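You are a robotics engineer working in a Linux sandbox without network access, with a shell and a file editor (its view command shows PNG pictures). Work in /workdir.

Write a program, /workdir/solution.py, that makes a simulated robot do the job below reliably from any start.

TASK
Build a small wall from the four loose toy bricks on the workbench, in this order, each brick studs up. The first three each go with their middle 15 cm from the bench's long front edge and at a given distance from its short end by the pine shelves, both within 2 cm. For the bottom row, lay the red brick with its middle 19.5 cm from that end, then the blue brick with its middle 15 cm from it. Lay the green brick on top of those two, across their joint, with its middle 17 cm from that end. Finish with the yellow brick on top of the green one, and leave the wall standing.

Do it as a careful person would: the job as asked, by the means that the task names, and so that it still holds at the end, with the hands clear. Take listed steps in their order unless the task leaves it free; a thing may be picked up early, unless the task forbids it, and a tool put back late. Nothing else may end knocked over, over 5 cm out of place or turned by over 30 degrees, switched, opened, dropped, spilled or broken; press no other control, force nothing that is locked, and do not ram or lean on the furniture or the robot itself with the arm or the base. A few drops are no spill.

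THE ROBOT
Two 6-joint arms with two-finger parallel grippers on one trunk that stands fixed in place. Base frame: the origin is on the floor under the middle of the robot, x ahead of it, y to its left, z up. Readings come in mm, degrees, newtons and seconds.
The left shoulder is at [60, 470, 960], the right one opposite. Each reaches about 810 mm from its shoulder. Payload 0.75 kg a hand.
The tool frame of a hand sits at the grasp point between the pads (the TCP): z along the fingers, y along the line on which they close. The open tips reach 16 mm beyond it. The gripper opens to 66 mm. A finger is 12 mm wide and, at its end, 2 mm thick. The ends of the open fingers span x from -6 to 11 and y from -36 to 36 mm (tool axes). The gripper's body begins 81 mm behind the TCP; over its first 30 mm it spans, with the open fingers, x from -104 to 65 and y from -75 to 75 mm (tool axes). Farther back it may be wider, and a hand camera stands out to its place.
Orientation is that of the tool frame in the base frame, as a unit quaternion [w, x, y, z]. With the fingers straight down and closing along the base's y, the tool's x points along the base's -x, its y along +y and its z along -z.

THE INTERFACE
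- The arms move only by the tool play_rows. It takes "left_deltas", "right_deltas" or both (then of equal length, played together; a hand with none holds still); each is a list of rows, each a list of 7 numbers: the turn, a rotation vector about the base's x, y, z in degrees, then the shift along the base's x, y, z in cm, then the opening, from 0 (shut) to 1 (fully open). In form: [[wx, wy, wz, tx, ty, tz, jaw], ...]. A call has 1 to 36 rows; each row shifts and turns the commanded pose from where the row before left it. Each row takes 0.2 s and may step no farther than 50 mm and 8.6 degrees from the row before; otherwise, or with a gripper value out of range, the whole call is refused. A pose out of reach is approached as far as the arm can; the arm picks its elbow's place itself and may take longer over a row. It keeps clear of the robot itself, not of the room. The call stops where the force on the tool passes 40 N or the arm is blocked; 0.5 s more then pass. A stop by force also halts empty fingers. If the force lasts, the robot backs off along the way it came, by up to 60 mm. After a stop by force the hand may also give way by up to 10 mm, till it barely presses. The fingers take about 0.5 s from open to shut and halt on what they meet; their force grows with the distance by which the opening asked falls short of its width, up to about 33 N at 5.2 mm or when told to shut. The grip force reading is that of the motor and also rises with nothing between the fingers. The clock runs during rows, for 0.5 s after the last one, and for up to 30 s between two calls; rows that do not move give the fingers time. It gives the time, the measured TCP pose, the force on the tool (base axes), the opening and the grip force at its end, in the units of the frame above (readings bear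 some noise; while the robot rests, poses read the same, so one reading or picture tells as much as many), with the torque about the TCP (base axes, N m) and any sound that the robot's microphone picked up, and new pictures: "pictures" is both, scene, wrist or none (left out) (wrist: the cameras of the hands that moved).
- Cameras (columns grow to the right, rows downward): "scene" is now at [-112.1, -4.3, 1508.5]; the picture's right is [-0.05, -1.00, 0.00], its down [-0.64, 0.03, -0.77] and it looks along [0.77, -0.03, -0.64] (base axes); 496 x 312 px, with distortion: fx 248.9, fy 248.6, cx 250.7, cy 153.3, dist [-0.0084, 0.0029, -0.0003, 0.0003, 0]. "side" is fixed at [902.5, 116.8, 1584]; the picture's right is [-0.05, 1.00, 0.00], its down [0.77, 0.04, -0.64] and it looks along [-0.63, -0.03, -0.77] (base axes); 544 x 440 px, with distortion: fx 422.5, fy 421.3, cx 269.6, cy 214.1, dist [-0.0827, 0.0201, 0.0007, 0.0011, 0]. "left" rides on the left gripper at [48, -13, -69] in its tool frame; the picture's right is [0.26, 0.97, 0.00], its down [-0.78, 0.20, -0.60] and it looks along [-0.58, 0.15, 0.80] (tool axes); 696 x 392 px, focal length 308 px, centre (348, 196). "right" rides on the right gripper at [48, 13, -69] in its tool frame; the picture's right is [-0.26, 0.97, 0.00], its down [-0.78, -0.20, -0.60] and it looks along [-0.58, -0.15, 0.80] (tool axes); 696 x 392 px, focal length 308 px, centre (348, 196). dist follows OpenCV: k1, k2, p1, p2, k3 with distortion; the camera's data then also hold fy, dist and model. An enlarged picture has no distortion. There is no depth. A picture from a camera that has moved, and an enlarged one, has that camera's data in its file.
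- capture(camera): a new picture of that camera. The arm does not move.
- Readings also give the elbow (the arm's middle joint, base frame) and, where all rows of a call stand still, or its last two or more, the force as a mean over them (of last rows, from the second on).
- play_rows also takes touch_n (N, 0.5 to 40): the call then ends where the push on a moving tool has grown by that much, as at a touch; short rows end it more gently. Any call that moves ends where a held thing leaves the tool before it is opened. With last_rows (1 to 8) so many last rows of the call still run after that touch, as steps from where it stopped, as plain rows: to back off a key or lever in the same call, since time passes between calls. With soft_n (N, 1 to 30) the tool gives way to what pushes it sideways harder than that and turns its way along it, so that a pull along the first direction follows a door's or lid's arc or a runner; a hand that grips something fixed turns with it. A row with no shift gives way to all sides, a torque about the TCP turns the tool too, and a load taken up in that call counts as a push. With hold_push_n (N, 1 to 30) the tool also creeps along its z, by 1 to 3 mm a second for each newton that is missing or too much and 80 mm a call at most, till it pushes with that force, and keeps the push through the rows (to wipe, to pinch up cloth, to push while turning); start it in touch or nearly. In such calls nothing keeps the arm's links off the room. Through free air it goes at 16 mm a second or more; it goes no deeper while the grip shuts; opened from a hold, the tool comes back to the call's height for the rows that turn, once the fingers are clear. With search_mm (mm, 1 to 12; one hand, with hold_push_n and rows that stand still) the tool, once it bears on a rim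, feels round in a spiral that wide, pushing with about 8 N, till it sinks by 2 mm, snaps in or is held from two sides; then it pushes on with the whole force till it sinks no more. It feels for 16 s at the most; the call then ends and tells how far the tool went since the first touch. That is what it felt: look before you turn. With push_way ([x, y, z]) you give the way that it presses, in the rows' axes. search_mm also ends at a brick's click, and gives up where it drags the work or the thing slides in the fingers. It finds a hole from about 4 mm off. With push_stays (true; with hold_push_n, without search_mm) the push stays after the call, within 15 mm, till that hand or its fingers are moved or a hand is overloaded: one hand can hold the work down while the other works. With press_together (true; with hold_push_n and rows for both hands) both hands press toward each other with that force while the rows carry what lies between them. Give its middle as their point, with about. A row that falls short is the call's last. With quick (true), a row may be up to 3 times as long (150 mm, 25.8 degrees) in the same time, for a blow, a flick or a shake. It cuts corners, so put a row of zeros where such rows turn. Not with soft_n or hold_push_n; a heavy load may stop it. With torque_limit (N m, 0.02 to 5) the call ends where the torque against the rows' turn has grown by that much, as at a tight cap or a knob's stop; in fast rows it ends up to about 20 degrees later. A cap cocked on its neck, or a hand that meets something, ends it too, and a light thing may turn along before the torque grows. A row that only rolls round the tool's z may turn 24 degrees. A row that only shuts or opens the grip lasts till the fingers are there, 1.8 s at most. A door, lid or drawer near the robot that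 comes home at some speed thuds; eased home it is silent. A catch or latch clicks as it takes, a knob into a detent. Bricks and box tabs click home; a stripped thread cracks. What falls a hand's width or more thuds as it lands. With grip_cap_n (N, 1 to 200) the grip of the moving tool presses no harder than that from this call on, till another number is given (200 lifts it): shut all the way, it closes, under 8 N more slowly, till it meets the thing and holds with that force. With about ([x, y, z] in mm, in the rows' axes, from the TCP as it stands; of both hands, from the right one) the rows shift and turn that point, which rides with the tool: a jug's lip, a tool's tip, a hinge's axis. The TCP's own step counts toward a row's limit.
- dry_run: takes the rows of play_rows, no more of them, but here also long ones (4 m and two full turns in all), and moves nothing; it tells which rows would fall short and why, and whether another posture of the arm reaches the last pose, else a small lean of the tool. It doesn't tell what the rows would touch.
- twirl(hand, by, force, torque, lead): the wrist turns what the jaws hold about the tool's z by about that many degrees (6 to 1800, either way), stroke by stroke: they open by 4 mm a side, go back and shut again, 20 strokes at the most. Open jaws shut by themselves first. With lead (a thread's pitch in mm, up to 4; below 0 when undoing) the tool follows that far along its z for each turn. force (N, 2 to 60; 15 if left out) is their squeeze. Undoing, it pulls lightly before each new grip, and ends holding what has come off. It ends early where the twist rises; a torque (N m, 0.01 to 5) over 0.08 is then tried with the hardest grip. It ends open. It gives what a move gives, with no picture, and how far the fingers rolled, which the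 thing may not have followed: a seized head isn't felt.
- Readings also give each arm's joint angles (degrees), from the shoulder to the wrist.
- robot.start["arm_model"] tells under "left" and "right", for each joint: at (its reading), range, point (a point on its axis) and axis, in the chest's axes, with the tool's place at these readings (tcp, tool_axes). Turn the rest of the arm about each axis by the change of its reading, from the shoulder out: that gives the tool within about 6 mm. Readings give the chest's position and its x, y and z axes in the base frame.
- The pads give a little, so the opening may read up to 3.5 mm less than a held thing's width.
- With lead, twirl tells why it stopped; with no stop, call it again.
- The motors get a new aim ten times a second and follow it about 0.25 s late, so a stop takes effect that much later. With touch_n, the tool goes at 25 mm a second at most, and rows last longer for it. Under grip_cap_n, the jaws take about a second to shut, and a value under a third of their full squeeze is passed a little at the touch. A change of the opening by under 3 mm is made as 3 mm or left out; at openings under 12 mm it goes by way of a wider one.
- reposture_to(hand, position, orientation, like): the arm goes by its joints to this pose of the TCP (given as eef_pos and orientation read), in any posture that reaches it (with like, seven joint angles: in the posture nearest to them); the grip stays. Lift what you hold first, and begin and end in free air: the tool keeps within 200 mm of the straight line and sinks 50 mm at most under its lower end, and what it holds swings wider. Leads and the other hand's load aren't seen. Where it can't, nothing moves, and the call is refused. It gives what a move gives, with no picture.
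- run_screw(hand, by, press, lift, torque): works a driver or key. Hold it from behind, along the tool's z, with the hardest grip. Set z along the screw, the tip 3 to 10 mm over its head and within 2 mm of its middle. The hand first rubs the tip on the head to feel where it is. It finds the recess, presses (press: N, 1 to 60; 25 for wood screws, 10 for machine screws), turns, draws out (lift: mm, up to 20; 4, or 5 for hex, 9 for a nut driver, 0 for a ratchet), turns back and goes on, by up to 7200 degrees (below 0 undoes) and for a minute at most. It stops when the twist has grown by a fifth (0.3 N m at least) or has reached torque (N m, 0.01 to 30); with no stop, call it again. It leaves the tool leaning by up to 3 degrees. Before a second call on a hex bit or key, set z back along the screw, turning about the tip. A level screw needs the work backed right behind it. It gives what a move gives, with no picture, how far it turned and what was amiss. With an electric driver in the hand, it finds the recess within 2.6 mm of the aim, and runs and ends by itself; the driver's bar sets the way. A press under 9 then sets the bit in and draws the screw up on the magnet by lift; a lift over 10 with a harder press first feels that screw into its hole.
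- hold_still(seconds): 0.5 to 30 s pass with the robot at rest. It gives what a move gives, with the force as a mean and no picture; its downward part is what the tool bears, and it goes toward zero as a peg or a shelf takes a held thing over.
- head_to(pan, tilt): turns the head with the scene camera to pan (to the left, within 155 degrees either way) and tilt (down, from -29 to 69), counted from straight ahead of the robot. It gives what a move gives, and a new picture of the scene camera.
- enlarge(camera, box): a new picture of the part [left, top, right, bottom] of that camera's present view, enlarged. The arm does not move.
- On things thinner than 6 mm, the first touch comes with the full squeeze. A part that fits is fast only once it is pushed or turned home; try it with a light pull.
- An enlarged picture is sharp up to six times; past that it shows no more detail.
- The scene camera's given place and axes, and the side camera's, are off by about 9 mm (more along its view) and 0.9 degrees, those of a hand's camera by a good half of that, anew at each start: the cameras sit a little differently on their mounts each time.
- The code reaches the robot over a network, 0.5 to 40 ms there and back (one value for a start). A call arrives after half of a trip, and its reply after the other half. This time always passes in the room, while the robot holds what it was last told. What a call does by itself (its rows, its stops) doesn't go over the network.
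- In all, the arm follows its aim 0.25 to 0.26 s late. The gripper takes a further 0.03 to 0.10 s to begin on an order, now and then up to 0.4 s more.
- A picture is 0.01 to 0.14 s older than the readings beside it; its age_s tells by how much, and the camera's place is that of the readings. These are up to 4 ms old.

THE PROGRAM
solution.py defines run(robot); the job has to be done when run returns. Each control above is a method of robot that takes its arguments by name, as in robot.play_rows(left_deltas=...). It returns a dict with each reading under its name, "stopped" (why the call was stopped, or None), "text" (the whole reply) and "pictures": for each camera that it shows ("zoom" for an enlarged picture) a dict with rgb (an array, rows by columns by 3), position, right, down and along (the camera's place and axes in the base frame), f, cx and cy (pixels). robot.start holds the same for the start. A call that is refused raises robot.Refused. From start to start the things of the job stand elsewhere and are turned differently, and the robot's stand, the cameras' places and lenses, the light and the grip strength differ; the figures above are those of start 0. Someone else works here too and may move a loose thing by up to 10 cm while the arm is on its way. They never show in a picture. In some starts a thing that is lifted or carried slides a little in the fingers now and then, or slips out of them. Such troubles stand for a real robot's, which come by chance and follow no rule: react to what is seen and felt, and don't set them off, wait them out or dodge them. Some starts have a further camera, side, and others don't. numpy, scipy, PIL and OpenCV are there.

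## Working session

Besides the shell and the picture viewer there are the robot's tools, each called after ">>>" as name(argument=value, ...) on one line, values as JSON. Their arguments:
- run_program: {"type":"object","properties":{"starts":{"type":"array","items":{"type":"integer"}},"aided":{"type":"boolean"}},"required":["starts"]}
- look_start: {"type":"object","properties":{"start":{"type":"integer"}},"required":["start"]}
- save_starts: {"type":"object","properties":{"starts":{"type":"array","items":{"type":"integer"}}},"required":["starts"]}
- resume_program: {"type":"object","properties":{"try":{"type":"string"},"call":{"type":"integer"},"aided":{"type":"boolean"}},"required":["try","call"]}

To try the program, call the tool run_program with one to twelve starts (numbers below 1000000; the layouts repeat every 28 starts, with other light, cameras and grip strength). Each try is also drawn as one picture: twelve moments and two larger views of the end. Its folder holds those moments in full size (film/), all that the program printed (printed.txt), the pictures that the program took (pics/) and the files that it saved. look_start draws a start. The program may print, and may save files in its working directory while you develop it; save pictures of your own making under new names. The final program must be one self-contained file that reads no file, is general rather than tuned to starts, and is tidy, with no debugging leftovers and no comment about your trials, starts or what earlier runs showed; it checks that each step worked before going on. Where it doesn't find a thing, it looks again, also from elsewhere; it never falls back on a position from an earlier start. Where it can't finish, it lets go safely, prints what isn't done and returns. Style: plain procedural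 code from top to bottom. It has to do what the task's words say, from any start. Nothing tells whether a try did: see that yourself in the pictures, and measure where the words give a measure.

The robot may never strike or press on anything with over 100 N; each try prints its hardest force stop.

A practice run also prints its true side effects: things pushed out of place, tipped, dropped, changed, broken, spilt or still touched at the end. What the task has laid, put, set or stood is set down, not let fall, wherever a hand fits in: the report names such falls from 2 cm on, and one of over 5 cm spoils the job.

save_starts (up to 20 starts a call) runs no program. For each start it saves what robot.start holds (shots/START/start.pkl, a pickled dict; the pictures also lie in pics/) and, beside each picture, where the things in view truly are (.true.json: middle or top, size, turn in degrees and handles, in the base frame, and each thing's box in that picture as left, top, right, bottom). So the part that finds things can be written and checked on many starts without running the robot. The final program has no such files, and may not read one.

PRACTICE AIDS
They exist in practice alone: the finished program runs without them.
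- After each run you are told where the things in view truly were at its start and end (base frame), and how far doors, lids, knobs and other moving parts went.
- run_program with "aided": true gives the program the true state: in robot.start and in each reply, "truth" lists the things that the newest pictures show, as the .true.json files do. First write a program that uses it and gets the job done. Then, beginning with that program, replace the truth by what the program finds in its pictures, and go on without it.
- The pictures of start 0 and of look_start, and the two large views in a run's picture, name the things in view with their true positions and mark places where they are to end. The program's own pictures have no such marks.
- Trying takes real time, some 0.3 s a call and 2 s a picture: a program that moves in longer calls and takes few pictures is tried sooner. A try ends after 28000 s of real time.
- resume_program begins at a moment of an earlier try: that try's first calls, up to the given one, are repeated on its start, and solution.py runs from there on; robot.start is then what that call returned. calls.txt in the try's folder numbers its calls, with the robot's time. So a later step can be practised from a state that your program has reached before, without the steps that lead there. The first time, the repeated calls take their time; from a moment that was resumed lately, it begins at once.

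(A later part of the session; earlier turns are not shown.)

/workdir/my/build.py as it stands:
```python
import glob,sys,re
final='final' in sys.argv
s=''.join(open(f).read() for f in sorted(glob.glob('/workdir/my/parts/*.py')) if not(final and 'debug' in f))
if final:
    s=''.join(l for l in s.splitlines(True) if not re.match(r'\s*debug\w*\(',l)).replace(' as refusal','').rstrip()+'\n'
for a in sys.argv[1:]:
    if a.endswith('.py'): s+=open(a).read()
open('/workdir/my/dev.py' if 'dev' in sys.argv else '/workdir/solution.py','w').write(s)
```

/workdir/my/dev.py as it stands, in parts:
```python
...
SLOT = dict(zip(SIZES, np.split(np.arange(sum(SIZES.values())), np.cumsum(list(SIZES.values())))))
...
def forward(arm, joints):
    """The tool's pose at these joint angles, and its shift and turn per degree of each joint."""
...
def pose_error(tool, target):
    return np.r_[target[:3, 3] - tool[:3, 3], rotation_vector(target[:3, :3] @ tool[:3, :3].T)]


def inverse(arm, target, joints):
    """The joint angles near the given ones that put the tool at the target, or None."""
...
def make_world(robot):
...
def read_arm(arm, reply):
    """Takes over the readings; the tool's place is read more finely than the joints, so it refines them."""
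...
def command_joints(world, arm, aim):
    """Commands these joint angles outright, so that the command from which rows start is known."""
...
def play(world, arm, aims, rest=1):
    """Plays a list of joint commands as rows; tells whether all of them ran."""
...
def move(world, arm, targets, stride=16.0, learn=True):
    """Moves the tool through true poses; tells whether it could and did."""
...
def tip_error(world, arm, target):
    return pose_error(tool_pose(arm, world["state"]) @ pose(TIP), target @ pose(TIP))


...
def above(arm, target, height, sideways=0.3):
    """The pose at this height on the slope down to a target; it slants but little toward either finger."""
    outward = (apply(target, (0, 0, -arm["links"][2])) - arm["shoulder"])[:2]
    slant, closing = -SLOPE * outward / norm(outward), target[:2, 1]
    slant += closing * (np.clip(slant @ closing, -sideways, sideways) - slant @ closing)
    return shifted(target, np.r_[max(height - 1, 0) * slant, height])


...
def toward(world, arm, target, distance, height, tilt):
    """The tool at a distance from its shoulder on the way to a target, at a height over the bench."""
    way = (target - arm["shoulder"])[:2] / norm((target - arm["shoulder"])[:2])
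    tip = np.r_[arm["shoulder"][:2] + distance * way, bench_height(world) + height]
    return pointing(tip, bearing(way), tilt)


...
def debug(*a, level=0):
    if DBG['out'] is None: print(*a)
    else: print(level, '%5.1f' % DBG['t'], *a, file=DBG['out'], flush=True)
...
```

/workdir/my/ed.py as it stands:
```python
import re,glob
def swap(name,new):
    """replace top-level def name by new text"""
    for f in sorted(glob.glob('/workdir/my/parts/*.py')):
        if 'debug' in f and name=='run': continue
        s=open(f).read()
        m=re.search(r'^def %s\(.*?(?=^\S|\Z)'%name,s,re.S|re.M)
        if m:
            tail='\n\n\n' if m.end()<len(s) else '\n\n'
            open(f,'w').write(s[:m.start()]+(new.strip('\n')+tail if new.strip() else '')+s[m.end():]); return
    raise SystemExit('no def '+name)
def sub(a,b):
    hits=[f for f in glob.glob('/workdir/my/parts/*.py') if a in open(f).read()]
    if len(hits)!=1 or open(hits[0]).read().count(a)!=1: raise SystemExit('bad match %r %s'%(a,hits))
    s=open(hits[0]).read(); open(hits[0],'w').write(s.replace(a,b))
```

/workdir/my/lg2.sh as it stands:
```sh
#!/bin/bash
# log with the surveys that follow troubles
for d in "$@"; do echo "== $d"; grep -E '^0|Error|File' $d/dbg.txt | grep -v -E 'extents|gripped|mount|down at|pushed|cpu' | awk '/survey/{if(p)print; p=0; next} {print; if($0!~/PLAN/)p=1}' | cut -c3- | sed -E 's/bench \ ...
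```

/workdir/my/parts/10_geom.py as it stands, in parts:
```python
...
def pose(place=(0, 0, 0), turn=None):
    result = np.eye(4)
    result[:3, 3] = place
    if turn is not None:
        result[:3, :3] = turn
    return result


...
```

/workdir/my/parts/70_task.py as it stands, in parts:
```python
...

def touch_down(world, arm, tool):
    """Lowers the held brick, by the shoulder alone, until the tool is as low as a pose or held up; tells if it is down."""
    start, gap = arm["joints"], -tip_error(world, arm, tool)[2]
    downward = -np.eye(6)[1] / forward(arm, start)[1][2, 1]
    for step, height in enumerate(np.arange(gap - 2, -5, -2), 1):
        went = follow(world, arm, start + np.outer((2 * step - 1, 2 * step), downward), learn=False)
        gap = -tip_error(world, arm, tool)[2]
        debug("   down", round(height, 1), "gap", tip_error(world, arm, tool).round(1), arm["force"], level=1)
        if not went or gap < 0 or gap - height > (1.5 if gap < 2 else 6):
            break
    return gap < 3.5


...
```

>>> run_program(starts=[75,76,77,78,79,80,81,82,83])

```text
start 75: the program ran to its end; ended at 220 s after 141 calls; force stops 0; side effects: none; picture: runs/028_start75/film.png
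truly, at the start (base frame, mm): building block middle [611.0, 140.0, 867.0], turned -136.0 degrees; building block middle [465.0, 117.0, 867.0], turned -28.0 degrees; building block middle [400.0, 165.0, 867.0], turned -149.0 degrees; building block middle [389.0, -7.0, 867.0], turned -117.0 degrees; wood screw middle [548.0, -131.0, 898.0], slid to 0.0 (shut 0.0, open 15.0); batten with a screw middle [548.0, -131.0, 877.0], turned -135.0 degrees; orange-banded battery pack middle [589.0, -23.0, 885.0], turned -135.0 degrees; cordless driver trigger middle [640.0, -100.0, 885.0], slid to -0.0 (shut 0.0, open 8.0); cordless driver chuck middle [624.0, -175.0, 885.0], turned to 0.0 degrees (shut 0.0, open 360.0); cordless driver middle [638.0, -94.0, 885.0], turned -135.0 degrees
truly, at the end (base frame, mm): building block middle [507.0, 94.0, 867.0], turned -135.0 degrees; bare front strip of the workbench top [1096.0, 714.0, 860.0], turned -135.0 degrees; building block middle [473.0, 63.0, 867.0], turned 45.0 degrees; building block middle [488.0, 80.0, 881.0], turned -135.0 degrees; building block middle [487.0, 81.0, 895.0], turned -135.0 degrees; wood screw middle [548.0, -131.0, 898.0], slid to 0.0 (shut 0.0, open 15.0); batten with a screw middle [548.0, -131.0, 877.0], turned -135.0 degrees; cordless driver chuck middle [624.0, -175.0, 885.0], turned to 0.0 degrees (shut 0.0, open 360.0); building block middle [538.0, -603.0, 1091.0], turned -125.0 degrees; building block middle [508.0, -570.0, 811.0], turned -126.0 degrees; building block middle [545.0, -536.0, 811.0], turned -136.0 degrees; building block middle [469.0, -608.0, 811.0], turned -142.0 degrees; building block middle [611.0, -526.0, 1091.0], turned -145.0 degrees
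truly, parts that move: wood screw slides from 0 (shut) to 15 (open) mm: 0 at the start, 0 to 0 on the way, 0 at the end; cordless driver trigger slides from 0 (shut) to 8 (open) mm: -0 at the start, -0 to -0 on the way, -0 at the end; cordless driver chuck turns from 0 (shut) to 360 (open) degrees: 0 at the start, 0 to 0 on the way, 0 at the end; bench drawer marked drivers slides from 0 (shut) to 464 (open) mm: 0 at the start, 0 to 0 on the way, 0 at the end; battery charger drain key slides from 0 (shut) to 3 (open) mm: -0 at the start, -0 to -0 on the way, -0 at the end
red: row 1, 19.6 cm from the end, 14.8 cm from the front
blue: row 1, 14.9 cm from the end, 14.6 cm from the front
green: row 2, 17.2 cm from the end, 14.4 cm from the front
yellow: row 3, 17.2 cm from the end, 14.3 cm from the front

start 76: the program ran to its end; ended at 304 s after 178 calls; force stops 0; side effects: none; picture: runs/028_start76/film.png
truly, at the start (base frame, mm): building block middle [617.0, 21.0, 867.0], turned -79.0 degrees; building block middle [532.0, -49.0, 867.0], turned 112.0 degrees; building block middle [506.0, 133.0, 867.0], turned 56.0 degrees; building block middle [432.0, 11.0, 867.0], turned -119.0 degrees; wood screw middle [583.0, -166.0, 898.0], slid to 0.0 (shut 0.0, open 15.0); batten with a screw middle [583.0, -166.0, 877.0], turned -135.0 degrees; orange-banded battery pack middle [624.0, -58.0, 885.0], turned -135.0 degrees; cordless driver trigger middle [675.0, -135.0, 885.0], slid to -0.0 (shut 0.0, open 8.0); cordless driver chuck middle [659.0, -211.0, 885.0], turned to 0.0 degrees (shut 0.0, open 360.0); cordless driver middle [674.0, -129.0, 885.0], turned -135.0 degrees
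truly, at the end (base frame, mm): building block middle [543.0, 60.0, 867.0], turned -135.0 degrees; bare front strip of the workbench top [1131.0, 679.0, 860.0], turned -135.0 degrees; building block middle [509.0, 25.0, 867.0], turned -135.0 degrees; building block middle [526.0, 44.0, 881.0], turned 45.0 degrees; building block middle [525.0, 45.0, 895.0], turned -135.0 degrees; wood screw middle [583.0, -166.0, 898.0], slid to 0.0 (shut 0.0, open 15.0); batten with a screw middle [583.0, -166.0, 877.0], turned -135.0 degrees
truly, parts that move: wood screw slides from 0 (shut) to 15 (open) mm: 0 at the start, 0 to 0 on the way, 0 at the end; cordless driver trigger slides from 0 (shut) to 8 (open) mm: -0 at the start, -0 to -0 on the way, -0 at the end; cordless driver chuck turns from 0 (shut) to 360 (open) degrees: 0 at the start, 0 to 0 on the way, 0 at the end; battery charger drain key slides from 0 (shut) to 3 (open) mm: -0 at the start, -0 to -0 on the way, -0 at the end; bench drawer marked drivers slides from 0 (shut) to 464 (open) mm: 0 at the start, 0 to 0 on the way, 0 at the end; battery tester test key slides from 0 (shut) to 3 (open) mm: -0 at the start, -0 to -0 on the way, -0 at the end
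red: row 1, 19.6 cm from the end, 14.8 cm from the front
blue: row 1, 14.7 cm from the end, 14.8 cm from the front
green: row 2, 17.3 cm from the end, 14.7 cm from the front
yellow: row 3, 17.3 cm from the end, 14.6 cm from the front

start 77: the program ran to its end; ended at 209 s after 134 calls; force stops 0; side effects: none; picture: runs/028_start77/film.png
truly, at the start (base frame, mm): building block middle [449.0, 117.0, 867.0], turned 18.0 degrees; bare front strip of the workbench top [1096.0, 714.0, 860.0], turned -135.0 degrees; building block middle [408.0, -9.0, 867.0], turned -108.0 degrees; building block middle [396.0, 126.0, 867.0], turned 39.0 degrees; building block middle [378.0, 48.0, 867.0], turned 49.0 degrees; wood screw middle [548.0, -131.0, 898.0], slid to 0.0 (shut 0.0, open 15.0); batten with a screw middle [548.0, -131.0, 877.0], turned -135.0 degrees; orange-banded battery pack middle [589.0, -23.0, 885.0], turned -135.0 degrees; cordless driver chuck middle [624.0, -175.0, 885.0], turned to 0.0 degrees (shut 0.0, open 360.0); cordless driver trigger middle [640.0, -100.0, 885.0], slid to -0.0 (shut 0.0, open 8.0); cordless driver middle [638.0, -94.0, 885.0], turned -135.0 degrees; white-banded battery pack middle [689.0, -251.0, 880.0], turned -135.0 degrees
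truly, at the end (base frame, mm): building block middle [506.0, 94.0, 867.0], turned 44.0 degrees; bare front strip of the workbench top [1096.0, 714.0, 860.0], turned -135.0 degrees; building block middle [472.0, 64.0, 867.0], turned -135.0 degrees; building block middle [489.0, 80.0, 881.0], turned 45.0 degrees; building block middle [488.0, 81.0, 895.0], turned 45.0 degrees; wood screw middle [548.0, -131.0, 898.0], slid to 0.0 (shut 0.0, open 15.0); batten with a screw middle [548.0, -131.0, 877.0], turned -135.0 degrees; cordless driver chuck middle [624.0, -175.0, 885.0], turned to 0.0 degrees (shut 0.0, open 360.0); building block middle [538.0, -603.0, 1091.0], turned -125.0 degrees; building block middle [469.0, -608.0, 811.0], turned -142.0 degrees; building block middle [545.0, -536.0, 811.0], turned -136.0 degrees; building block middle [611.0, -526.0, 1091.0], turned -145.0 degrees
truly, parts that move: wood screw slides from 0 (shut) to 15 (open) mm: 0 at the start, 0 to 0 on the way, 0 at the end; cordless driver chuck turns from 0 (shut) to 360 (open) degrees: 0 at the start, 0 to 0 on the way, 0 at the end; cordless driver trigger slides from 0 (shut) to 8 (open) mm: -0 at the start, -0 to -0 on the way, -0 at the end; bench drawer marked drivers slides from 0 (shut) to 464 (open) mm: 0 at the start, 0 to 0 on the way, 0 at the end; battery charger drain key slides from 0 (shut) to 3 (open) mm: -0 at the start, -0 to -0 on the way, -0 at the end
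red: row 1, 19.5 cm from the end, 14.7 cm from the front
blue: row 1, 15.0 cm from the end, 14.5 cm from the front
green: row 2, 17.3 cm from the end, 14.5 cm from the front
yellow: row 3, 17.3 cm from the end, 14.3 cm from the front

start 78: the program ran to its end; ended at 231 s after 138 calls; force stops 0; side effects: none; picture: runs/028_start78/film.png
truly, at the start (base frame, mm): building block middle [653.0, 0.0, 867.0], turned -146.0 degrees; bare front strip of the workbench top [1202.0, 679.0, 860.0], turned -135.0 degrees; building block middle [576.0, -50.0, 867.0], turned -137.0 degrees; building block middle [650.0, 196.0, 867.0], turned 17.0 degrees; building block middle [520.0, 48.0, 867.0], turned 72.0 degrees; wood screw middle [654.0, -166.0, 898.0], slid to 0.0 (shut 0.0, open 15.0); batten with a screw middle [654.0, -166.0, 877.0], turned -135.0 degrees
truly, at the end (base frame, mm): building block middle [612.0, 54.0, 867.0], turned -135.0 degrees; bare front strip of the workbench top [1202.0, 679.0, 860.0], turned -135.0 degrees; building block middle [578.0, 21.0, 867.0], turned -135.0 degrees; building block middle [594.0, 38.0, 881.0], turned 45.0 degrees; building block middle [593.0, 40.0, 895.0], turned 45.0 degrees
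truly, parts that move: wood screw slides from 0 (shut) to 15 (open) mm: 0 at the start, 0 to 0 on the way, 0 at the end; cordless driver trigger slides from 0 (shut) to 8 (open) mm: -0 at the start, -0 to -0 on the way, -0 at the end; cordless driver chuck turns from 0 (shut) to 360 (open) degrees: 0 at the start, 0 to 0 on the way, 0 at the end; bench drawer marked drivers slides from 0 (shut) to 464 (open) mm: 0 at the start, 0 to 0 on the way, 0 at the end; battery charger drain key slides from 0 (shut) to 3 (open) mm: -0 at the start, -0 to -0 on the way, -0 at the end
red: row 1, 19.2 cm from the end, 15.1 cm from the front
blue: row 1, 14.4 cm from the end, 15.0 cm from the front
green: row 2, 16.8 cm from the end, 14.9 cm from the front
yellow: row 3, 16.8 cm from the end, 14.7 cm from the front

start 79: the program ran to its end; ended at 321 s after 193 calls; force stops 0; side effects: none; picture: runs/028_start79/film.png
truly, at the start (base frame, mm): building block middle [566.0, 116.0, 867.0], turned -41.0 degrees; bare front strip of the workbench top [1131.0, 679.0, 860.0], turned -135.0 degrees; building block middle [567.0, -41.0, 867.0], turned -43.0 degrees; building block middle [594.0, 171.0, 867.0], turned 46.0 degrees; building block middle [402.0, 69.0, 867.0], turned -163.0 degrees; wood screw middle [583.0, -166.0, 898.0], slid to 0.0 (shut 0.0, open 15.0); batten with a screw middle [583.0, -166.0, 877.0], turned -135.0 degrees; orange-banded battery pack middle [624.0, -58.0, 885.0], turned -135.0 degrees; cordless driver chuck middle [659.0, -211.0, 885.0], turned to 0.0 degrees (shut 0.0, open 360.0); cordless driver trigger middle [675.0, -135.0, 885.0], slid to -0.0 (shut 0.0, open 8.0); cordless driver middle [674.0, -129.0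, 885.0], turned -135.0 degrees
truly, at the end (base frame, mm): building block middle [540.0, 58.0, 867.0], turned 43.0 degrees; bare front strip of the workbench top [1131.0, 679.0, 860.0], turned -135.0 degrees; building block middle [507.0, 29.0, 867.0], turned -135.0 degrees; building block middle [522.0, 46.0, 881.0], turned 45.0 degrees; building block middle [521.0, 46.0, 895.0], turned -135.0 degrees; wood screw middle [583.0, -166.0, 898.0], slid to 0.0 (shut 0.0, open 15.0); batten with a screw middle [583.0, -166.0, 877.0], turned -135.0 degrees; cordless driver chuck middle [659.0, -211.0, 885.0], turned to 0.0 degrees (shut 0.0, open 360.0)
truly, parts that move: wood screw slides from 0 (shut) to 15 (open) mm: 0 at the start, 0 to 0 on the way, 0 at the end; cordless driver chuck turns from 0 (shut) to 360 (open) degrees: 0 at the start, 0 to 0 on the way, 0 at the end; cordless driver trigger slides from 0 (shut) to 8 (open) mm: -0 at the start, -0 to -0 on the way, -0 at the end; bench drawer marked drivers slides from 0 (shut) to 464 (open) mm: 0 at the start, 0 to 0 on the way, 0 at the end; battery charger drain key slides from 0 (shut) to 3 (open) mm: -0 at the start, -0 to -0 on the way, -0 at the end; battery tester test key slides from 0 (shut) to 3 (open) mm: -0 at the start, -0 to -0 on the way, -0 at the end
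red: row 1, 19.3 cm from the end, 14.7 cm from the front
blue: row 1, 15.0 cm from the end, 14.4 cm from the front
green: row 2, 17.1 cm from the end, 14.3 cm from the front
yellow: row 3, 17.2 cm from the end, 14.2 cm from the front

start 80: the program ran to its end; ended at 297 s after 184 calls; force stops 0; side effects: none; picture: runs/028_start80/film.png
truly, at the start (base frame, mm): building block middle [484.0, 39.0, 867.0], turned -36.0 degrees; building block middle [450.0, -10.0, 867.0], turned -138.0 degrees; building block middle [554.0, 191.0, 867.0], turned 42.0 degrees; building block middle [397.0, 63.0, 867.0], turned 51.0 degrees; wood screw middle [583.0, -166.0, 898.0], slid to 0.0 (shut 0.0, open 15.0); batten with a screw middle [583.0, -166.0, 877.0], turned -135.0 degrees; orange-banded battery pack middle [624.0, -58.0, 885.0], turned -135.0 degrees; cordless driver trigger middle [675.0, -135.0, 885.0], slid to -0.0 (shut 0.0, open 8.0); cordless driver chuck middle [659.0, -211.0, 885.0], turned to 0.0 degrees (shut 0.0, open 360.0); cordless driver middle [674.0, -129.0, 885.0], turned -135.0 degrees
truly, at the end (base frame, mm): building block middle [542.0, 59.0, 867.0], turned 45.0 degrees; bare front strip of the workbench top [1131.0, 679.0, 860.0], turned -135.0 degrees; building block middle [511.0, 29.0, 867.0], turned -134.0 degrees; building block middle [525.0, 46.0, 881.0], turned 46.0 degrees; building block middle [522.0, 47.0, 895.0], turned 45.0 degrees; wood screw middle [583.0, -166.0, 898.0], slid to 0.0 (shut 0.0, open 15.0); batten with a screw middle [583.0, -166.0, 877.0], turned -135.0 degrees; building block middle [580.0, -570.0, 1091.0], turned -137.0 degrees; building block middle [545.0,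 -609.0, 1091.0], turned -139.0 degrees; cordless driver chuck middle [659.0, -211.0, 885.0], turned to 0.0 degrees (shut 0.0, open 360.0); building block middle [508.0, -648.0, 1091.0], turned -144.0 degrees
truly, parts that move: wood screw slides from 0 (shut) to 15 (open) mm: 0 at the start, 0 to 0 on the way, 0 at the end; cordless driver trigger slides from 0 (shut) to 8 (open) mm: -0 at the start, -0 to -0 on the way, -0 at the end; cordless driver chuck turns from 0 (shut) to 360 (open) degrees: 0 at the start, 0 to 0 on the way, 0 at the end; bench drawer marked drivers slides from 0 (shut) to 464 (open) mm: 0 at the start, 0 to 0 on the way, 0 at the end; battery charger drain key slides from 0 (shut) to 3 (open) mm: -0 at the start, -0 to -0 on the way, -0 at the end; battery tester test key slides from 0 (shut) to 3 (open) mm: -0 at the start, -0 to -0 on the way, -0 at the end
red: row 1, 19.5 cm from the end, 14.7 cm from the front
blue: row 1, 15.1 cm from the end, 14.5 cm from the front
green: row 2, 17.3 cm from the end, 14.4 cm from the front
yellow: row 3, 17.2 cm from the end, 14.1 cm from the front

start 81: the program ran to its end; ended at 210 s after 134 calls; force stops 0; side effects: none; picture: runs/028_start81/film.png
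truly, at the start (base frame, mm): building block middle [532.0, 201.0, 867.0], turned -172.0 degrees; building block middle [429.0, 1.0, 867.0], turned -118.0 degrees; building block middle [549.0, 132.0, 867.0], turned 31.0 degrees; building block middle [434.0, 130.0, 867.0], turned -82.0 degrees; wood screw middle [583.0, -166.0, 898.0], slid to 0.0 (shut 0.0, open 15.0); batten with a screw middle [583.0, -166.0, 877.0], turned -135.0 degrees; orange-banded battery pack middle [624.0, -58.0, 885.0], turned -135.0 degrees; cordless driver chuck middle [659.0, -211.0, 885.0], turned to 0.0 degrees (shut 0.0, open 360.0); cordless driver trigger middle [675.0, -135.0, 885.0], slid to -0.0 (shut 0.0, open 8.0)
truly, at the end (base frame, mm): building block middle [543.0, 58.0, 867.0], turned -136.0 degrees; bare front strip of the workbench top [1131.0, 679.0, 860.0], turned -135.0 degrees; building block middle [511.0, 28.0, 867.0], turned -135.0 degrees; building block middle [525.0, 45.0, 881.0], turned 45.0 degrees; building block middle [524.0, 46.0, 895.0], turned -135.0 degrees; wood screw middle [583.0, -166.0, 898.0], slid to 0.0 (shut 0.0, open 15.0); batten with a screw middle [583.0, -166.0, 877.0], turned -135.0 degrees; cordless driver chuck middle [659.0, -211.0, 885.0], turned to 0.0 degrees (shut 0.0, open 360.0)
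truly, parts that move: wood screw slides from 0 (shut) to 15 (open) mm: 0 at the start, 0 to 0 on the way, 0 at the end; cordless driver chuck turns from 0 (shut) to 360 (open) degrees: 0 at the start, 0 to 0 on the way, 0 at the end; cordless driver trigger slides from 0 (shut) to 8 (open) mm: -0 at the start, -0 to -0 on the way, -0 at the end; bench drawer marked drivers slides from 0 (shut) to 464 (open) mm: 0 at the start, 0 to 0 on the way, 0 at the end; battery charger drain key slides from 0 (shut) to 3 (open) mm: -0 at the start, -0 to -0 on the way, -0 at the end
red: row 1, 19.5 cm from the end, 14.9 cm from the front
blue: row 1, 15.1 cm from the end, 14.7 cm from the front
green: row 2, 17.4 cm from the end, 14.6 cm from the front
yellow: row 3, 17.3 cm from the end, 14.4 cm from the front

start 82: the program ran to its end; ended at 292 s after 177 calls; force stops 0; side effects: none; picture: runs/028_start82/film.png
truly, at the start (base frame, mm): building block middle [610.0, 42.0, 867.0], turned -142.0 degrees; building block middle [589.0, -25.0, 867.0], turned -121.0 degrees; building block middle [537.0, 181.0, 867.0], turned -39.0 degrees; building block middle [446.0, 129.0, 867.0], turned -115.0 degrees; wood screw middle [583.0, -166.0, 898.0], slid to 0.0 (shut 0.0, open 15.0); batten with a screw middle [583.0, -166.0, 877.0], turned -135.0 degrees; orange-banded battery pack middle [624.0, -58.0, 885.0], turned -135.0 degrees; cordless driver chuck middle [659.0, -211.0, 885.0], turned to 0.0 degrees (shut 0.0, open 360.0); cordless driver trigger middle [675.0, -135.0, 885.0], slid to -0.0 (shut 0.0, open 8.0); cordless driver middle [674.0, -129.0, 885.0], turned -135.0 degrees; white-banded battery pack middle [725.0, -286.0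, 880.0], turned -135.0 degrees
truly, at the end (base frame, mm): building block middle [540.0, 58.0, 867.0], turned -135.0 degrees; bare front strip of the workbench top [1131.0, 679.0, 860.0], turned -135.0 degrees; building block middle [507.0, 30.0, 867.0], turned -135.0 degrees; building block middle [521.0, 45.0, 881.0], turned 45.0 degrees; building block middle [519.0, 47.0, 895.0], turned -135.0 degrees; wood screw middle [583.0, -166.0, 898.0], slid to 0.0 (shut 0.0, open 15.0); batten with a screw middle [583.0, -166.0, 877.0], turned -135.0 degrees; cordless driver chuck middle [659.0, -211.0, 885.0], turned to 0.0 degrees (shut 0.0, open 360.0)
truly, parts that move: wood screw slides from 0 (shut) to 15 (open) mm: 0 at the start, 0 to 0 on the way, 0 at the end; cordless driver chuck turns from 0 (shut) to 360 (open) degrees: 0 at the start, 0 to 0 on the way, 0 at the end; cordless driver trigger slides from 0 (shut) to 8 (open) mm: -0 at the start, -0 to -0 on the way, -0 at the end; battery charger drain key slides from 0 (shut) to 3 (open) mm: -0 at the start, -0 to -0 on the way, -0 at the end; bench drawer marked drivers slides from 0 (shut) to 464 (open) mm: 0 at the start, 0 to 0 on the way, 0 at the end; battery tester test key slides from 0 (shut) to 3 (open) mm: -0 at the start, -0 to -0 on the way, -0 at the end
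red: row 1, 19.4 cm from the end, 14.6 cm from the front
blue: row 1, 15.0 cm from the end, 14.3 cm from the front
green: row 2, 17.1 cm from the end, 14.2 cm from the front
yellow: row 3, 17.1 cm from the end, 14.0 cm from the front

start 83: the program ran to its end; ended at 280 s after 172 calls; force stops 0; side effects: none; picture: runs/028_start83/film.png
truly, at the start (base frame, mm): building block middle [628.0, 182.0, 867.0], turned 69.0 degrees; bare front strip of the workbench top [1096.0, 714.0, 860.0], turned -135.0 degrees; building block middle [482.0, -8.0, 867.0], turned -141.0 degrees; building block middle [551.0, 141.0, 867.0], turned -100.0 degrees; building block middle [476.0, 120.0, 867.0], turned -118.0 degrees; wood screw middle [548.0, -131.0, 898.0], slid to 0.0 (shut 0.0, open 15.0); batten with a screw middle [548.0, -131.0, 877.0], turned -135.0 degrees; orange-banded battery pack middle [589.0, -23.0, 885.0], turned -135.0 degrees; cordless driver trigger middle [640.0, -100.0, 885.0], slid to -0.0 (shut 0.0, open 8.0); cordless driver chuck middle [624.0, -175.0, 885.0], turned to 0.0 degrees (shut 0.0, open 360.0); cordless driver middle [638.0, -94.0, 885.0], turned -135.0 degrees; white-banded battery pack middle [689.0, -251.0, 880.0], turned -135.0 degrees
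truly, at the end (base frame, mm): building block middle [508.0, 93.0, 867.0], turned 45.0 degrees; bare front strip of the workbench top [1096.0, 714.0, 860.0], turned -135.0 degrees; building block middle [475.0, 62.0, 867.0], turned -135.0 degrees; building block middle [488.0, 79.0, 881.0], turned -135.0 degrees; building block middle [486.0, 82.0, 895.0], turned -135.0 degrees; wood screw middle [548.0, -131.0, 898.0], slid to 0.0 (shut 0.0, open 15.0); batten with a screw middle [548.0, -131.0, 877.0], turned -135.0 degrees; cordless driver chuck middle [624.0, -175.0, 885.0], turned to 0.0 degrees (shut 0.0, open 360.0); building block middle [538.0, -603.0, 1091.0], turned -125.0 degrees; building block middle [545.0, -536.0, 811.0], turned -136.0 degrees; building block middle [611.0, -526.0, 1091.0], turned -145.0 degrees; yellow block tray middle [569.0, -598.0, 1100.0], turned -135.0 degrees
truly, parts that move: wood screw slides from 0 (shut) to 15 (open) mm: 0 at the start, 0 to 0 on the way, 0 at the end; cordless driver trigger slides from 0 (shut) to 8 (open) mm: -0 at the start, -0 to -0 on the way, -0 at the end; cordless driver chuck turns from 0 (shut) to 360 (open) degrees: 0 at the start, 0 to 0 on the way, 0 at the end; bench drawer marked drivers slides from 0 (shut) to 464 (open) mm: 0 at the start, 0 to 0 on the way, 0 at the end; battery charger drain key slides from 0 (shut) to 3 (open) mm: -0 at the start, -0 to -0 on the way, -0 at the end; battery tester test key slides from 0 (shut) to 3 (open) mm: -0 at the start, -0 to -0 on the way, -0 at the end
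red: row 1, 19.5 cm from the end, 14.9 cm from the front
blue: row 1, 15.0 cm from the end, 14.7 cm from the front
green: row 2, 17.0 cm from the end, 14.4 cm from the front
yellow: row 3, 17.2 cm from the end, 14.1 cm from the front
```

```bash
cd /workdir && my/lg2.sh runs/028_* | grep -v -E 'PLAN|survey'; for s in 82 83; do grep -E ' lay | down' runs/028_start$s/dbg.txt | cut -c3-110 | tail -22; done;  grep -B12 -A2 'down at' runs/028_start83/dbg.txt | grep -E ' J | down' | tail -8 | cut -c1-130
```

```text
== runs/028_start75
 35 REFOUND red [246 184 0 ] 0
 35 PICK: seen True [ 2 -54 -1 0 0 -1 ]
 35 MOVE FAILED None 65.8
== runs/028_start76
 76 grip change [ 0 0 -2 0 -7 1 ] width 19.1
164 PICK: seen False [0 0 0 0 0 0]
164 MOVE FAILED None 52.9
== runs/028_start77
 36 REFOUND green [216 51 0 ] 0
== runs/028_start78
== runs/028_start79
== runs/028_start80
233 grip change [ 0 0 -2 1 -1 1] width 38.8
== runs/028_start81
== runs/028_start82
145 PICK: seen False [ 0 0 0 0 0 0]
145 MOVE FAILED None 65.3
== runs/028_start83
 34 REFOUND red [387 214 0 ] 0
 34 PICK: seen True [-53 21 25 -1 0 -2]
 34 MOVE FAILED None 65.9
107.4    down 3.7 gap [ 1.4 -2.6 -2.  -0.4 -0.   0.3] [-10.2  10.5   1.3]
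109.0    down 1.7 gap [ 1.3 -2.4 -2.1 -0.3 -0.   0.2] [ 2.2 -1.8  3.5]
110.1    down -0.3 gap [ 1.2 -2.5 -2.1 -0.3 -0.   0.2] [ 2.8 -2.3  5.1]
111.2    down -2.3 gap [ 2.1 -3.  -0.2 -0.6 -0.3  0.2] [-10.4  10.4   3. ]
111.2   down at [141.9 142.9   0.2] 1
180.3   lay [ 6.1 -2.3 -5.4  0.1 -0.3 -0. ]
185.7   lay [ 0.7 -0.3  0.6  0.3 -0.2 -0.1]
190.7    down 1.4 gap [ 2.2  0.2 -1.6  0.3 -0.3 -0.1] [ 0.  -1.4  5.5]
191.8    down -0.6 gap [ 2.2 -0.1 -0.7  0.1 -0.3  0. ] [-1.8  1.   4.8]
192.9    down -2.6 gap [ 2.2 -0.1 -0.7  0.1 -0.3  0. ] [-17.1  10.9   1.7]
192.9   down at [348.5  68.4   0.7] 0
228.7   lay [ 7.2 -3.9 -6.1  0.3  0.2  0.1]
234.7   lay [ 0.6  1.1 -1.  -0.1  0.2  0. ]
237.3    down 3.0 gap [ 2.  -0.6 -3.1 -0.1  0.1 -0. ] [-4.   4.2  1.8]
238.4    down 1.0 gap [ 2.7 -1.5 -0.1 -0.3 -0.  -0. ] [ 4.  -5.3  5.9]
239.5    down -1.0 gap [ 2.4 -1.2 -0.1 -0.5 -0.3 -0. ] [-16.1  13.5   0.5]
240.8    down -3.0 gap [ 2.  -0.3  0.1 -0.2 -0.1 -0. ] [ 0.6 -0.6  8.1]
240.8   down at [170.7 143.4  13.9] 0
271.9   lay [ 4.2 -4.8 -6.8 -0.3 -1.  -0.4]
278.1   lay [ 0.1 -0.5  1.5  0.   0.2 -0. ]
281.5    down 0.5 gap [ 1.3 -1.7  0.2  0.   0.2 -0. ] [ 6.4 -5.   6.9]
281.5   down at [170.8 139.4  27.8] 0
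124.3    down 2.0 gap [ 2.1 -2.  -0.7 -0.1 -0.3  0.2] [-12.4   7.1   1.6]
125.8    down -0.0 gap [ 2.5 -1.6 -0.1 -0.2 -0.4  0.3] [-7.1  4.8  4.4]
127.0    down -2.0 gap [ 2.4 -0.8 -0.  -0.  -0.3  0.5] [ 2.5 -1.5  5.7]
127.0   down at [193.8 147.7   0. ] 0
158.5   lay [ 4.3 -3.   0.3 -0.3 -0.3 -0.2]
164.3   lay [-0.7  0.8  0.1  0.1 -0.  -0. ]
167.5    down 1.9 gap [ 0.9 -0.5 -2.5 -0.  -0.1  0.1] [-4.1  5.4  3.5]
168.6    down -0.1 gap [ 0.1  0.1 -0.4  0.1  0.   0.1] [-2.6  1.4  5.9]
170.2    down -2.1 gap [ 0.2  0.  -0.3  0.   0.   0.2] [ 2.6 -3.   6.3]
170.2   down at [141.4 147.6   0.3] 0
218.2   lay [ 5.9 -3.2 -8.  -0.4 -0.2 -0.1]
224.0   lay [ 1.2  0.8 -0.  -0.1 -0.2 -0.1]
227.4    down 2.0 gap [ 2.3 -0.1 -4.4  0.  -0.1 -0. ] [-0.9  1.8  3.2]
228.5    down 0.0 gap [ 4.1 -1.7 -0.7 -0.4 -0.6 -0. ] [ 3.6 -3.7  5.7]
229.7    down -2.0 gap [ 3.3 -0.9 -0.1 -0.5 -0.8 -0. ] [-16.1  13.5   0.2]
229.7   down at [170.4 144.5  14.1] 1
260.7   lay [ 5.  -4.1 -8.1 -0.2 -0.2 -0.2]
264.1   lay [-0.1 -1.2  0.  -0.2 -0.3 -0.1]
267.3    down 2.0 gap [ 0.2 -2.  -2.9  0.  -0.  -0.1] [-2.7  2.6  1.4]
268.5    down -0.0 gap [ 0.2 -2.  -2.9  0.  -0.  -0.1] [ 1.  -0.2  4.2]
269.6    down -2.0 gap [ 1.9 -3.2 -0.5 -0.5 -0.5 -0.1] [-8.7  8.3  2.2]
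269.6   down at [171.4 140.8  28.5] 1
1 267.3    down 2.0 gap [ 0.2 -2.  -2.9  0.  -0.  -0.1] [-2.7  2.6  1.4]
3 268.5      J [40.7, 35.74, 66.57, 4.8, 60.56, -2.0] off [-0.15, 0.39, 0.92, -0.01, -1.19, -0.12] lag [[-0.35, 0.74, 0.19, -0.04,
1 268.5    down -0.0 gap [ 0.2 -2.  -2.9  0.  -0.  -0.1] [ 1.  -0.2  4.2]
3 269.6      J [40.71, 35.93, 66.58, 4.8, 61.07, -2.0] off [-0.13, 0.38, 0.92, -0.0, -0.68, -0.12] lag [[-0.35, 0.74, 0.19, -0.04,
1 269.6    down -2.0 gap [ 1.9 -3.2 -0.5 -0.5 -0.5 -0.1] [-8.7  8.3  2.2]
0 269.6   down at [171.4 140.8  28.5] 1
3 271.2      J [40.71, 36.01, 66.57, 4.8, 61.07, -2.0] off [-0.14, 0.47, 0.91, -0.0, -0.68, -0.12] lag [[-0.35, 0.74, 0.19, -0.04,
3 273.5      J [40.72, 31.53, 70.29, 4.81, 61.68, -1.9] off [0.11, 2.58, 0.86, -0.0, -1.13, 0.05] lag [[-0.35, 0.72, 0.19, -0.04, 
```

```bash
cd /workdir && for s in 83 82 79; do echo $s; grep ' J ' runs/028_start$s/dbg.txt | awk 'NR%6==0' | sed -E 's/ +J .* lag / /; s/,//g' | cut -c3-; done
```

```text
83
 34.2 [[-0.02 0.4 0.09 -0.16 -0.3 0.04] [0.09 2.49 0.68 0.12 0.27 0.17]]
 58.4 [[0.02 0.2 0.06 -0.1 -0.32 -0.05] [0.15 2.45 1.17 0.16 0.02 0.17]]
 75.4 [[0.02 0.35 0.15 -0.03 -0.4 -0.05] [0.1 2.36 0.87 0.16 0.02 0.02]]
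 99.9 [[0.06 0.45 0.13 -0.03 -0.53 0.0] [0.04 2.86 1.04 0.08 0.05 0.02]]
119.0 [[-0.05 0.46 0.25 0.18 -0.48 0.0] [0.04 2.47 1.07 0.08 -0.16 -0.19]]
130.9 [[-0.05 0.46 0.25 0.18 -0.48 0.0] [0.04 2.42 0.98 0.08 -0.07 -0.4]]
154.2 [[-0.16 0.62 0.13 0.11 -0.39 -0.08] [0.04 2.82 0.83 0.01 0.04 -0.2]]
170.2 [[-0.16 0.57 0.08 0.11 -0.39 -0.07] [0.08 2.69 0.99 0.03 -0.14 -0.2]]
187.2 [[-0.16 0.66 0.06 0.11 -0.57 0.07] [0.08 2.85 0.85 -0.1 -0.06 -0.2]]
208.3 [[-0.16 0.64 0.02 0.0 -0.73 0.07] [0.0 2.76 0.85 -0.1 -0.03 -0.27]]
227.4 [[-0.14 0.79 0.05 0.0 -0.52 0.03] [0.0 2.91 0.63 -0.1 -0.01 -0.22]]
245.7 [[-0.35 0.74 0.26 0.0 -0.72 -0.18] [0.0 2.53 0.63 -0.01 -0.01 -0.22]]
264.1 [[-0.35 0.69 0.19 -0.04 -0.56 -0.14] [0.05 2.89 0.84 0.03 -0.05 -0.1]]
279.3 [[-0.35 0.44 0.4 -0.04 -0.76 -0.14] [0.05 1.68 0.73 0.03 0.15 -0.1]]
82
 33.8 [[-0.22 0.41 -0.03 -0.14 -0.11 -0.3] [0.19 2.61 0.7 0.12 0.33 0.17]]
 50.8 [[-0.23 0.51 -0.04 -0.05 0.06 -0.3] [0.12 2.66 0.62 0.26 0.31 0.03]]
 62.4 [[-0.23 0.32 -0.04 -0.05 0.06 -0.3] [0.12 2.6 0.92 0.26 0.31 0.03]]
 87.9 [[-0.19 -0.03 0.14 -0.11 -0.46 -0.14] [0.12 2.78 1.57 -0.03 0.31 0.28]]
104.7 [[-0.19 0.25 0.17 -0.03 -0.25 -0.04] [0.11 2.42 1.09 -0.12 0.28 0.19]]
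115.1 [[-0.19 0.19 0.17 -0.03 -0.25 -0.04] [0.11 2.37 1.09 -0.12 0.31 0.19]]
130.6 [[-0.18 0.16 0.14 -0.03 -0.08 0.05] [0.11 2.5 1.13 -0.11 0.31 0.19]]
165.6 [[-0.18 0.28 -0.25 -0.1 0.02 0.08] [0.17 2.69 1.0 -0.06 0.25 0.22]]
183.4 [[-0.18 0.2 -0.05 -0.14 0.02 0.04] [0.17 2.64 0.99 0.07 0.25 0.22]]
196.8 [[-0.18 0.14 -0.05 -0.14 0.02 0.04] [0.17 2.61 1.02 0.07 0.25 0.22]]
221.8 [[-0.15 0.26 -0.13 -0.27 -0.04 0.04] [0.23 2.55 0.78 0.07 0.32 0.32]]
239.5 [[-0.13 0.17 -0.13 -0.27 -0.12 0.03] [0.23 2.66 1.02 0.04 0.32 0.32]]
260.0 [[0.02 0.18 -0.14 -0.27 -0.06 0.16] [0.23 2.07 0.81 -0.05 0.32 0.32]]
278.1 [[0.02 0.08 -0.16 -0.22 -0.05 0.31] [0.18 2.59 1.11 -0.1 0.3 0.34]]
79
 37.3 [[0.06 0.36 -0.06 -0.12 -0.24 0.02] [0.13 2.59 0.7 0.1 0.33 0.17]]
 52.1 [[0.06 0.28 -0.06 -0.12 -0.24 0.02] [0.13 2.67 0.96 0.1 0.27 0.21]]
 70.0 [[0.06 0.25 0.35 -0.12 -0.24 0.06] [0.11 2.72 0.93 0.07 0.06 0.21]]
 91.7 [[-0.06 0.34 0.25 -0.13 -0.32 0.06] [0.14 2.63 0.74 0.07 0.26 0.16]]
110.2 [[-0.09 0.22 0.4 -0.13 -0.24 -0.14] [0.14 2.75 0.9 0.14 0.07 0.16]]
133.7 [[-0.17 0.32 0.24 -0.13 -0.33 -0.34] [0.14 2.81 1.09 0.36 -0.04 0.16]]
153.1 [[-0.17 0.43 0.24 -0.32 -0.28 -0.34] [0.11 2.72 0.97 0.36 0.37 0.15]]
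162.9 [[-0.17 0.36 0.24 -0.32 -0.28 -0.34] [0.11 2.72 0.83 0.36 0.45 0.15]]
185.4 [[-0.22 0.14 0.19 -0.32 -0.26 -0.29] [0.13 2.66 1.07 0.18 0.27 0.15]]
204.1 [[-0.17 0.11 0.23 -0.11 -0.38 -0.29] [0.13 2.63 1.28 0.18 0.05 0.01]]
220.4 [[-0.19 0.09 0.33 -0.11 -0.48 -0.26] [0.13 2.7 1.31 0.19 -0.14 0.01]]
243.6 [[-0.19 0.06 0.32 0.06 -0.52 -0.26] [0.06 2.48 1.21 0.19 0.19 -0.14]]
262.6 [[-0.2 -0.04 0.37 0.06 -0.35 -0.29] [0.06 2.56 1.27 0.2 0.27 -0.14]]
276.8 [[-0.2 -0.02 0.38 0.06 -0.33 -0.29] [0.06 1.53 1.27 0.2 0.27 -0.14]]
295.4 [[-0.17 -0.01 0.33 0.19 -0.17 -0.3] [0.06 2.1 1.05 0.22 0.51 -0.46]]
311.8 [[-0.17 -0.01 0.26 0.19 -0.2 -0.47] [0.04 2.61 1.2 0.38 0.51 -0.46]]
```

```bash
cd /workdir && python3 - <<'E'
import sys; sys.path.insert(0,'my')
from ed import *
swap('touch_down','''
def touch_down(world, arm, tool):
    """Lowers the held brick in small steps until the tool is at a pose or held up; tells whether it is down."""
    gap = -tip_error(world, arm, tool)[2]
    for height in np.arange(gap - 2, -5, -2):
        went = move(world, arm, [above(arm, tool, height, 0)], 1.1, learn=False)
        gap = -tip_error(world, arm, tool)[2]
        debug("   down", round(height, 1), "gap", tip_error(world, arm, tool).round(1), arm["force"], level=1)
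        if not went or gap < 0 or gap - height > (1.5 if gap < 2 else 6):
            break
    return gap < 3.5
''')
E
cat > my/x_round.py <<'E'

def real_run(robot):
    world = make_world(robot); arm = world['arms'][0]
    world['state'][SLOT['bench']] = (270, 56, 860, 45)
    def show(tag):
        r = robot.hold_still(seconds=0.5); read_arm(arm, r)
        t = pose(r['left_eef_pos'], Rotation.from_quat(np.roll(r['left_orientation'], -1)).as_matrix())
        print(tag, 'fk', pose_error(forward(arm, np.array(r['left_joint angles'])[arm['moving']])[0], t).round(2).tolist(), 'off', (arm['joints'] - arm['aim']).round(2).tolist())
    def band(q, tag):
        o = []
        for s in (-1, 1):
            play(world, arm, [q + s * 3] + list(np.linspace(q + s * 3, q, 8))); o.append(arm['joints'] - arm['aim'])
        print(tag, 'mid', ((o[0] + o[1]) / 2).round(2).tolist(), 'half', ((o[1] - o[0]) / 2).round(2).tolist())
    q = inverse(arm, toward(world, arm, np.array([500., 100, 0]), 480, 150, 20), arm['joints'])
    command_joints(world, arm, q); show('a'); band(q, 'fresh')
    rng = np.random.default_rng(0)
    for k in range(3):
        for n in range(6):
            q2 = q + rng.uniform(-1, 1, 6) * (15, 6, 6, 30, 15, 70)
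            play(world, arm, list(np.linspace(arm['aim'], q2, 25)))
            play(world, arm, list(q2 + rng.normal(0, .3, (30, 6))))
        show('far'); play(world, arm, list(np.linspace(arm['aim'], q, 25))); band(q, 'after')
    command_joints(world, arm, q); band(q, 'reset')
E
python3 my/build.py my/x_round.py
```

```text
(no output)
```

>>> run_program(starts=[83], aided=true)

```text
start 83: the program ran to its end; ended at 276 s after 55 calls; force stops 0; side effects: none; picture: runs/029_start83/film.png
truly, at the start (base frame, mm): building block middle [628.0, 182.0, 867.0], turned 69.0 degrees; bare front strip of the workbench top [1096.0, 714.0, 860.0], turned -135.0 degrees; building block middle [482.0, -8.0, 867.0], turned -141.0 degrees; building block middle [551.0, 141.0, 867.0], turned -100.0 degrees; building block middle [476.0, 120.0, 867.0], turned -118.0 degrees; wood screw middle [548.0, -131.0, 898.0], slid to 0.0 (shut 0.0, open 15.0); batten with a screw middle [548.0, -131.0, 877.0], turned -135.0 degrees; orange-banded battery pack middle [589.0, -23.0, 885.0], turned -135.0 degrees; cordless driver trigger middle [640.0, -100.0, 885.0], slid to -0.0 (shut 0.0, open 8.0); cordless driver chuck middle [624.0, -175.0, 885.0], turned to 0.0 degrees (shut 0.0, open 360.0); cordless driver middle [638.0, -94.0, 885.0], turned -135.0 degrees; white-banded battery pack middle [689.0, -251.0, 880.0], turned -135.0 degrees
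truly, at the end (base frame, mm): building block middle [628.0, 182.0, 867.0], turned 69.0 degrees; bare front strip of the workbench top [1096.0, 714.0, 860.0], turned -135.0 degrees; building block middle [482.0, -8.0, 867.0], turned -141.0 degrees; building block middle [551.0, 141.0, 867.0], turned -100.0 degrees; building block middle [476.0, 120.0, 867.0], turned -118.0 degrees; wood screw middle [548.0, -131.0, 898.0], slid to 0.0 (shut 0.0, open 15.0); batten with a screw middle [548.0, -131.0, 877.0], turned -135.0 degrees; orange-banded battery pack middle [589.0, -23.0, 885.0], turned -135.0 degrees; cordless driver trigger middle [640.0, -100.0, 885.0], slid to -0.0 (shut 0.0, open 8.0); cordless driver chuck middle [624.0, -175.0, 885.0], turned to 0.0 degrees (shut 0.0, open 360.0); cordless driver middle [638.0, -94.0, 885.0], turned -135.0 degrees; battery charger drain key middle [776.0, 52.0, 887.0], slid to -0.0 (shut 0.0, open 3.0); bench drawer marked drivers middle [654.0, 53.0, 704.0], slid to 0.0 (shut 0.0, open 464.0); white-banded battery pack middle [689.0, -251.0, 880.0], turned -135.0 degrees; rechargeable battery middle [832.0, 211.0, 884.0], turned -135.0 degrees; battery charger middle [820.0, 57.0, 886.0], turned -135.0 degrees
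truly, parts that move: wood screw slides from 0 (shut) to 15 (open) mm: 0 at the start, 0 to 0 on the way, 0 at the end; cordless driver trigger slides from 0 (shut) to 8 (open) mm: -0 at the start, -0 to -0 on the way, -0 at the end; cordless driver chuck turns from 0 (shut) to 360 (open) degrees: 0 at the start, 0 to 0 on the way, 0 at the end; battery charger drain key slides from 0 (shut) to 3 (open) mm: -0 at the start, -0 to -0 on the way, -0 at the end; bench drawer marked drivers slides from 0 (shut) to 464 (open) mm: 0 at the start, 0 to 0 on the way, 0 at the end
a fk [-0.07, -0.22, 0.15, -0.03, -0.04, 0.02] off [-0.14, 0.15, 0.0, 0.01, 0.38, 0.25]
fresh mid [0.0, 1.3, 0.4, 0.1, -0.1, -0.0] half [0.15, 1.02, 0.51, 0.1, 0.05, 0.15]
far fk [0.51, -0.37, 0.55, -0.02, -0.1, -0.02] off [-0.39, 0.55, 0.61, 0.5, 0.26, -0.13]
after mid [-0.24, 0.94, 0.73, 0.01, -0.18, -0.1] half [0.08, 0.99, 0.43, 0.19, 0.14, 0.05]
far fk [0.4, 0.31, 0.52, -0.0, -0.08, 0.02] off [-0.22, 1.38, 0.65, 0.13, -0.11, -0.34]
after mid [-0.42, 1.05, 0.51, -0.0, -0.05, -0.35] half [0.12, 0.9, 0.56, 0.19, 0.11, 0.1]
far fk [0.67, -0.02, 0.63, -0.04, 0.04, 0.01] off [-0.21, 1.41, 0.8, -0.25, 0.18, -0.05]
after mid [-0.15, 1.03, 0.75, 0.0, -0.24, 0.1] half [-0.0, 0.84, 0.36, 0.3, 0.31, -0.05]
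reset mid [-0.02, 1.1, 0.74, -0.09, -0.28, 0.15] half [0.08, 1.08, 0.37, 0.09, 0.15, 0.1]
```

```bash
cd /workdir && cat > my/t_lag.py <<'E'
import glob,re,numpy as np,itertools
L0=np.array([[-0.13, 0.4, -0.05, -0.12, -0.2, -0.17], [0.12, 2.9, 0.8, 0.12, 0.3, 0.17]])
seqs={k:[] for k in (0,2,3,4,5)}
for d in glob.glob('runs/028_*')+glob.glob('runs/026_*'):
    R=[[np.array(eval(x)) for x in re.match(r'.* J (.*) off (.*) lag (.*)',l).groups()] for l in open(d+'/dbg.txt') if ' J ' in l]
    # split by arm through continuity of the lag table
    tracks=[]
    for r in R:
        for t in tracks:
            if (np.abs(t[-1][2]-r[2])[:,[0,2,3,4,5]].min(0)<.006).all() and np.abs(t[-1][2]-r[2])[:,[0,2,3,4,5]].max()<.22: t.append(r); break
        else: tracks.append([r])
    for t in tracks:
        if len(t)<15: continue
        for k in seqs:
            s=[]
            for a,b in zip(t,t[1:]):
                ch=np.abs(b[2][:,k]-a[2][:,k])
                if ch.max()>.005: s.append((int(ch.argmax()),a[1][k]))
            seqs[k].append(s)
for k in seqs:
    out=[]
    for g,h in [(0,0),(.35,0),(.2,0),(.2,.1),(.2,.2),(.35,.2),(.35,.35),(.5,.3),(.5,.5),(.7,.5)]:
        E=[]
        for s in seqs[k]:
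            l=L0[:,k].copy()
            for w,o in s:
                e=o-l[w]; E.append(e); e=np.clip(e,-.6,.6); l[w]+=g*e; l[1-w]+=h*e
        out.append('%s,%s:%.3f'%(g,h,np.sqrt(np.mean(np.square(E)))))
    print(k,len(E),*out,'mean',[round(float(np.mean([o for s in seqs[k] for w,o in s if w==x])),2) for x in (0,1)])
E
python3 my/t_lag.py
```

```text
0 158 0,0:0.175 0.35,0:0.183 0.2,0:0.179 0.2,0.1:0.178 0.2,0.2:0.178 0.35,0.2:0.182 0.35,0.35:0.184 0.5,0.3:0.189 0.5,0.5:0.193 0.7,0.5:0.203 mean [-0.15, 0.15]
2 444 0,0:0.381 0.35,0:0.359 0.2,0:0.352 0.2,0.1:0.348 0.2,0.2:0.348 0.35,0.2:0.354 0.35,0.35:0.356 0.5,0.3:0.364 0.5,0.5:0.368 0.7,0.5:0.382 mean [0.01, 0.83]
3 181 0,0:0.264 0.35,0:0.259 0.2,0:0.257 0.2,0.1:0.258 0.2,0.2:0.263 0.35,0.2:0.261 0.35,0.35:0.268 0.5,0.3:0.266 0.5,0.5:0.276 0.7,0.5:0.277 mean [-0.14, 0.12]
4 328 0,0:0.301 0.35,0:0.297 0.2,0:0.287 0.2,0.1:0.283 0.2,0.2:0.281 0.35,0.2:0.290 0.35,0.35:0.288 0.5,0.3:0.300 0.5,0.5:0.297 0.7,0.5:0.315 mean [-0.24, 0.28]
5 211 0,0:0.324 0.35,0:0.308 0.2,0:0.307 0.2,0.1:0.307 0.2,0.2:0.316 0.35,0.2:0.309 0.35,0.35:0.321 0.5,0.3:0.314 0.5,0.5:0.330 0.7,0.5:0.327 mean [-0.15, 0.13]
```

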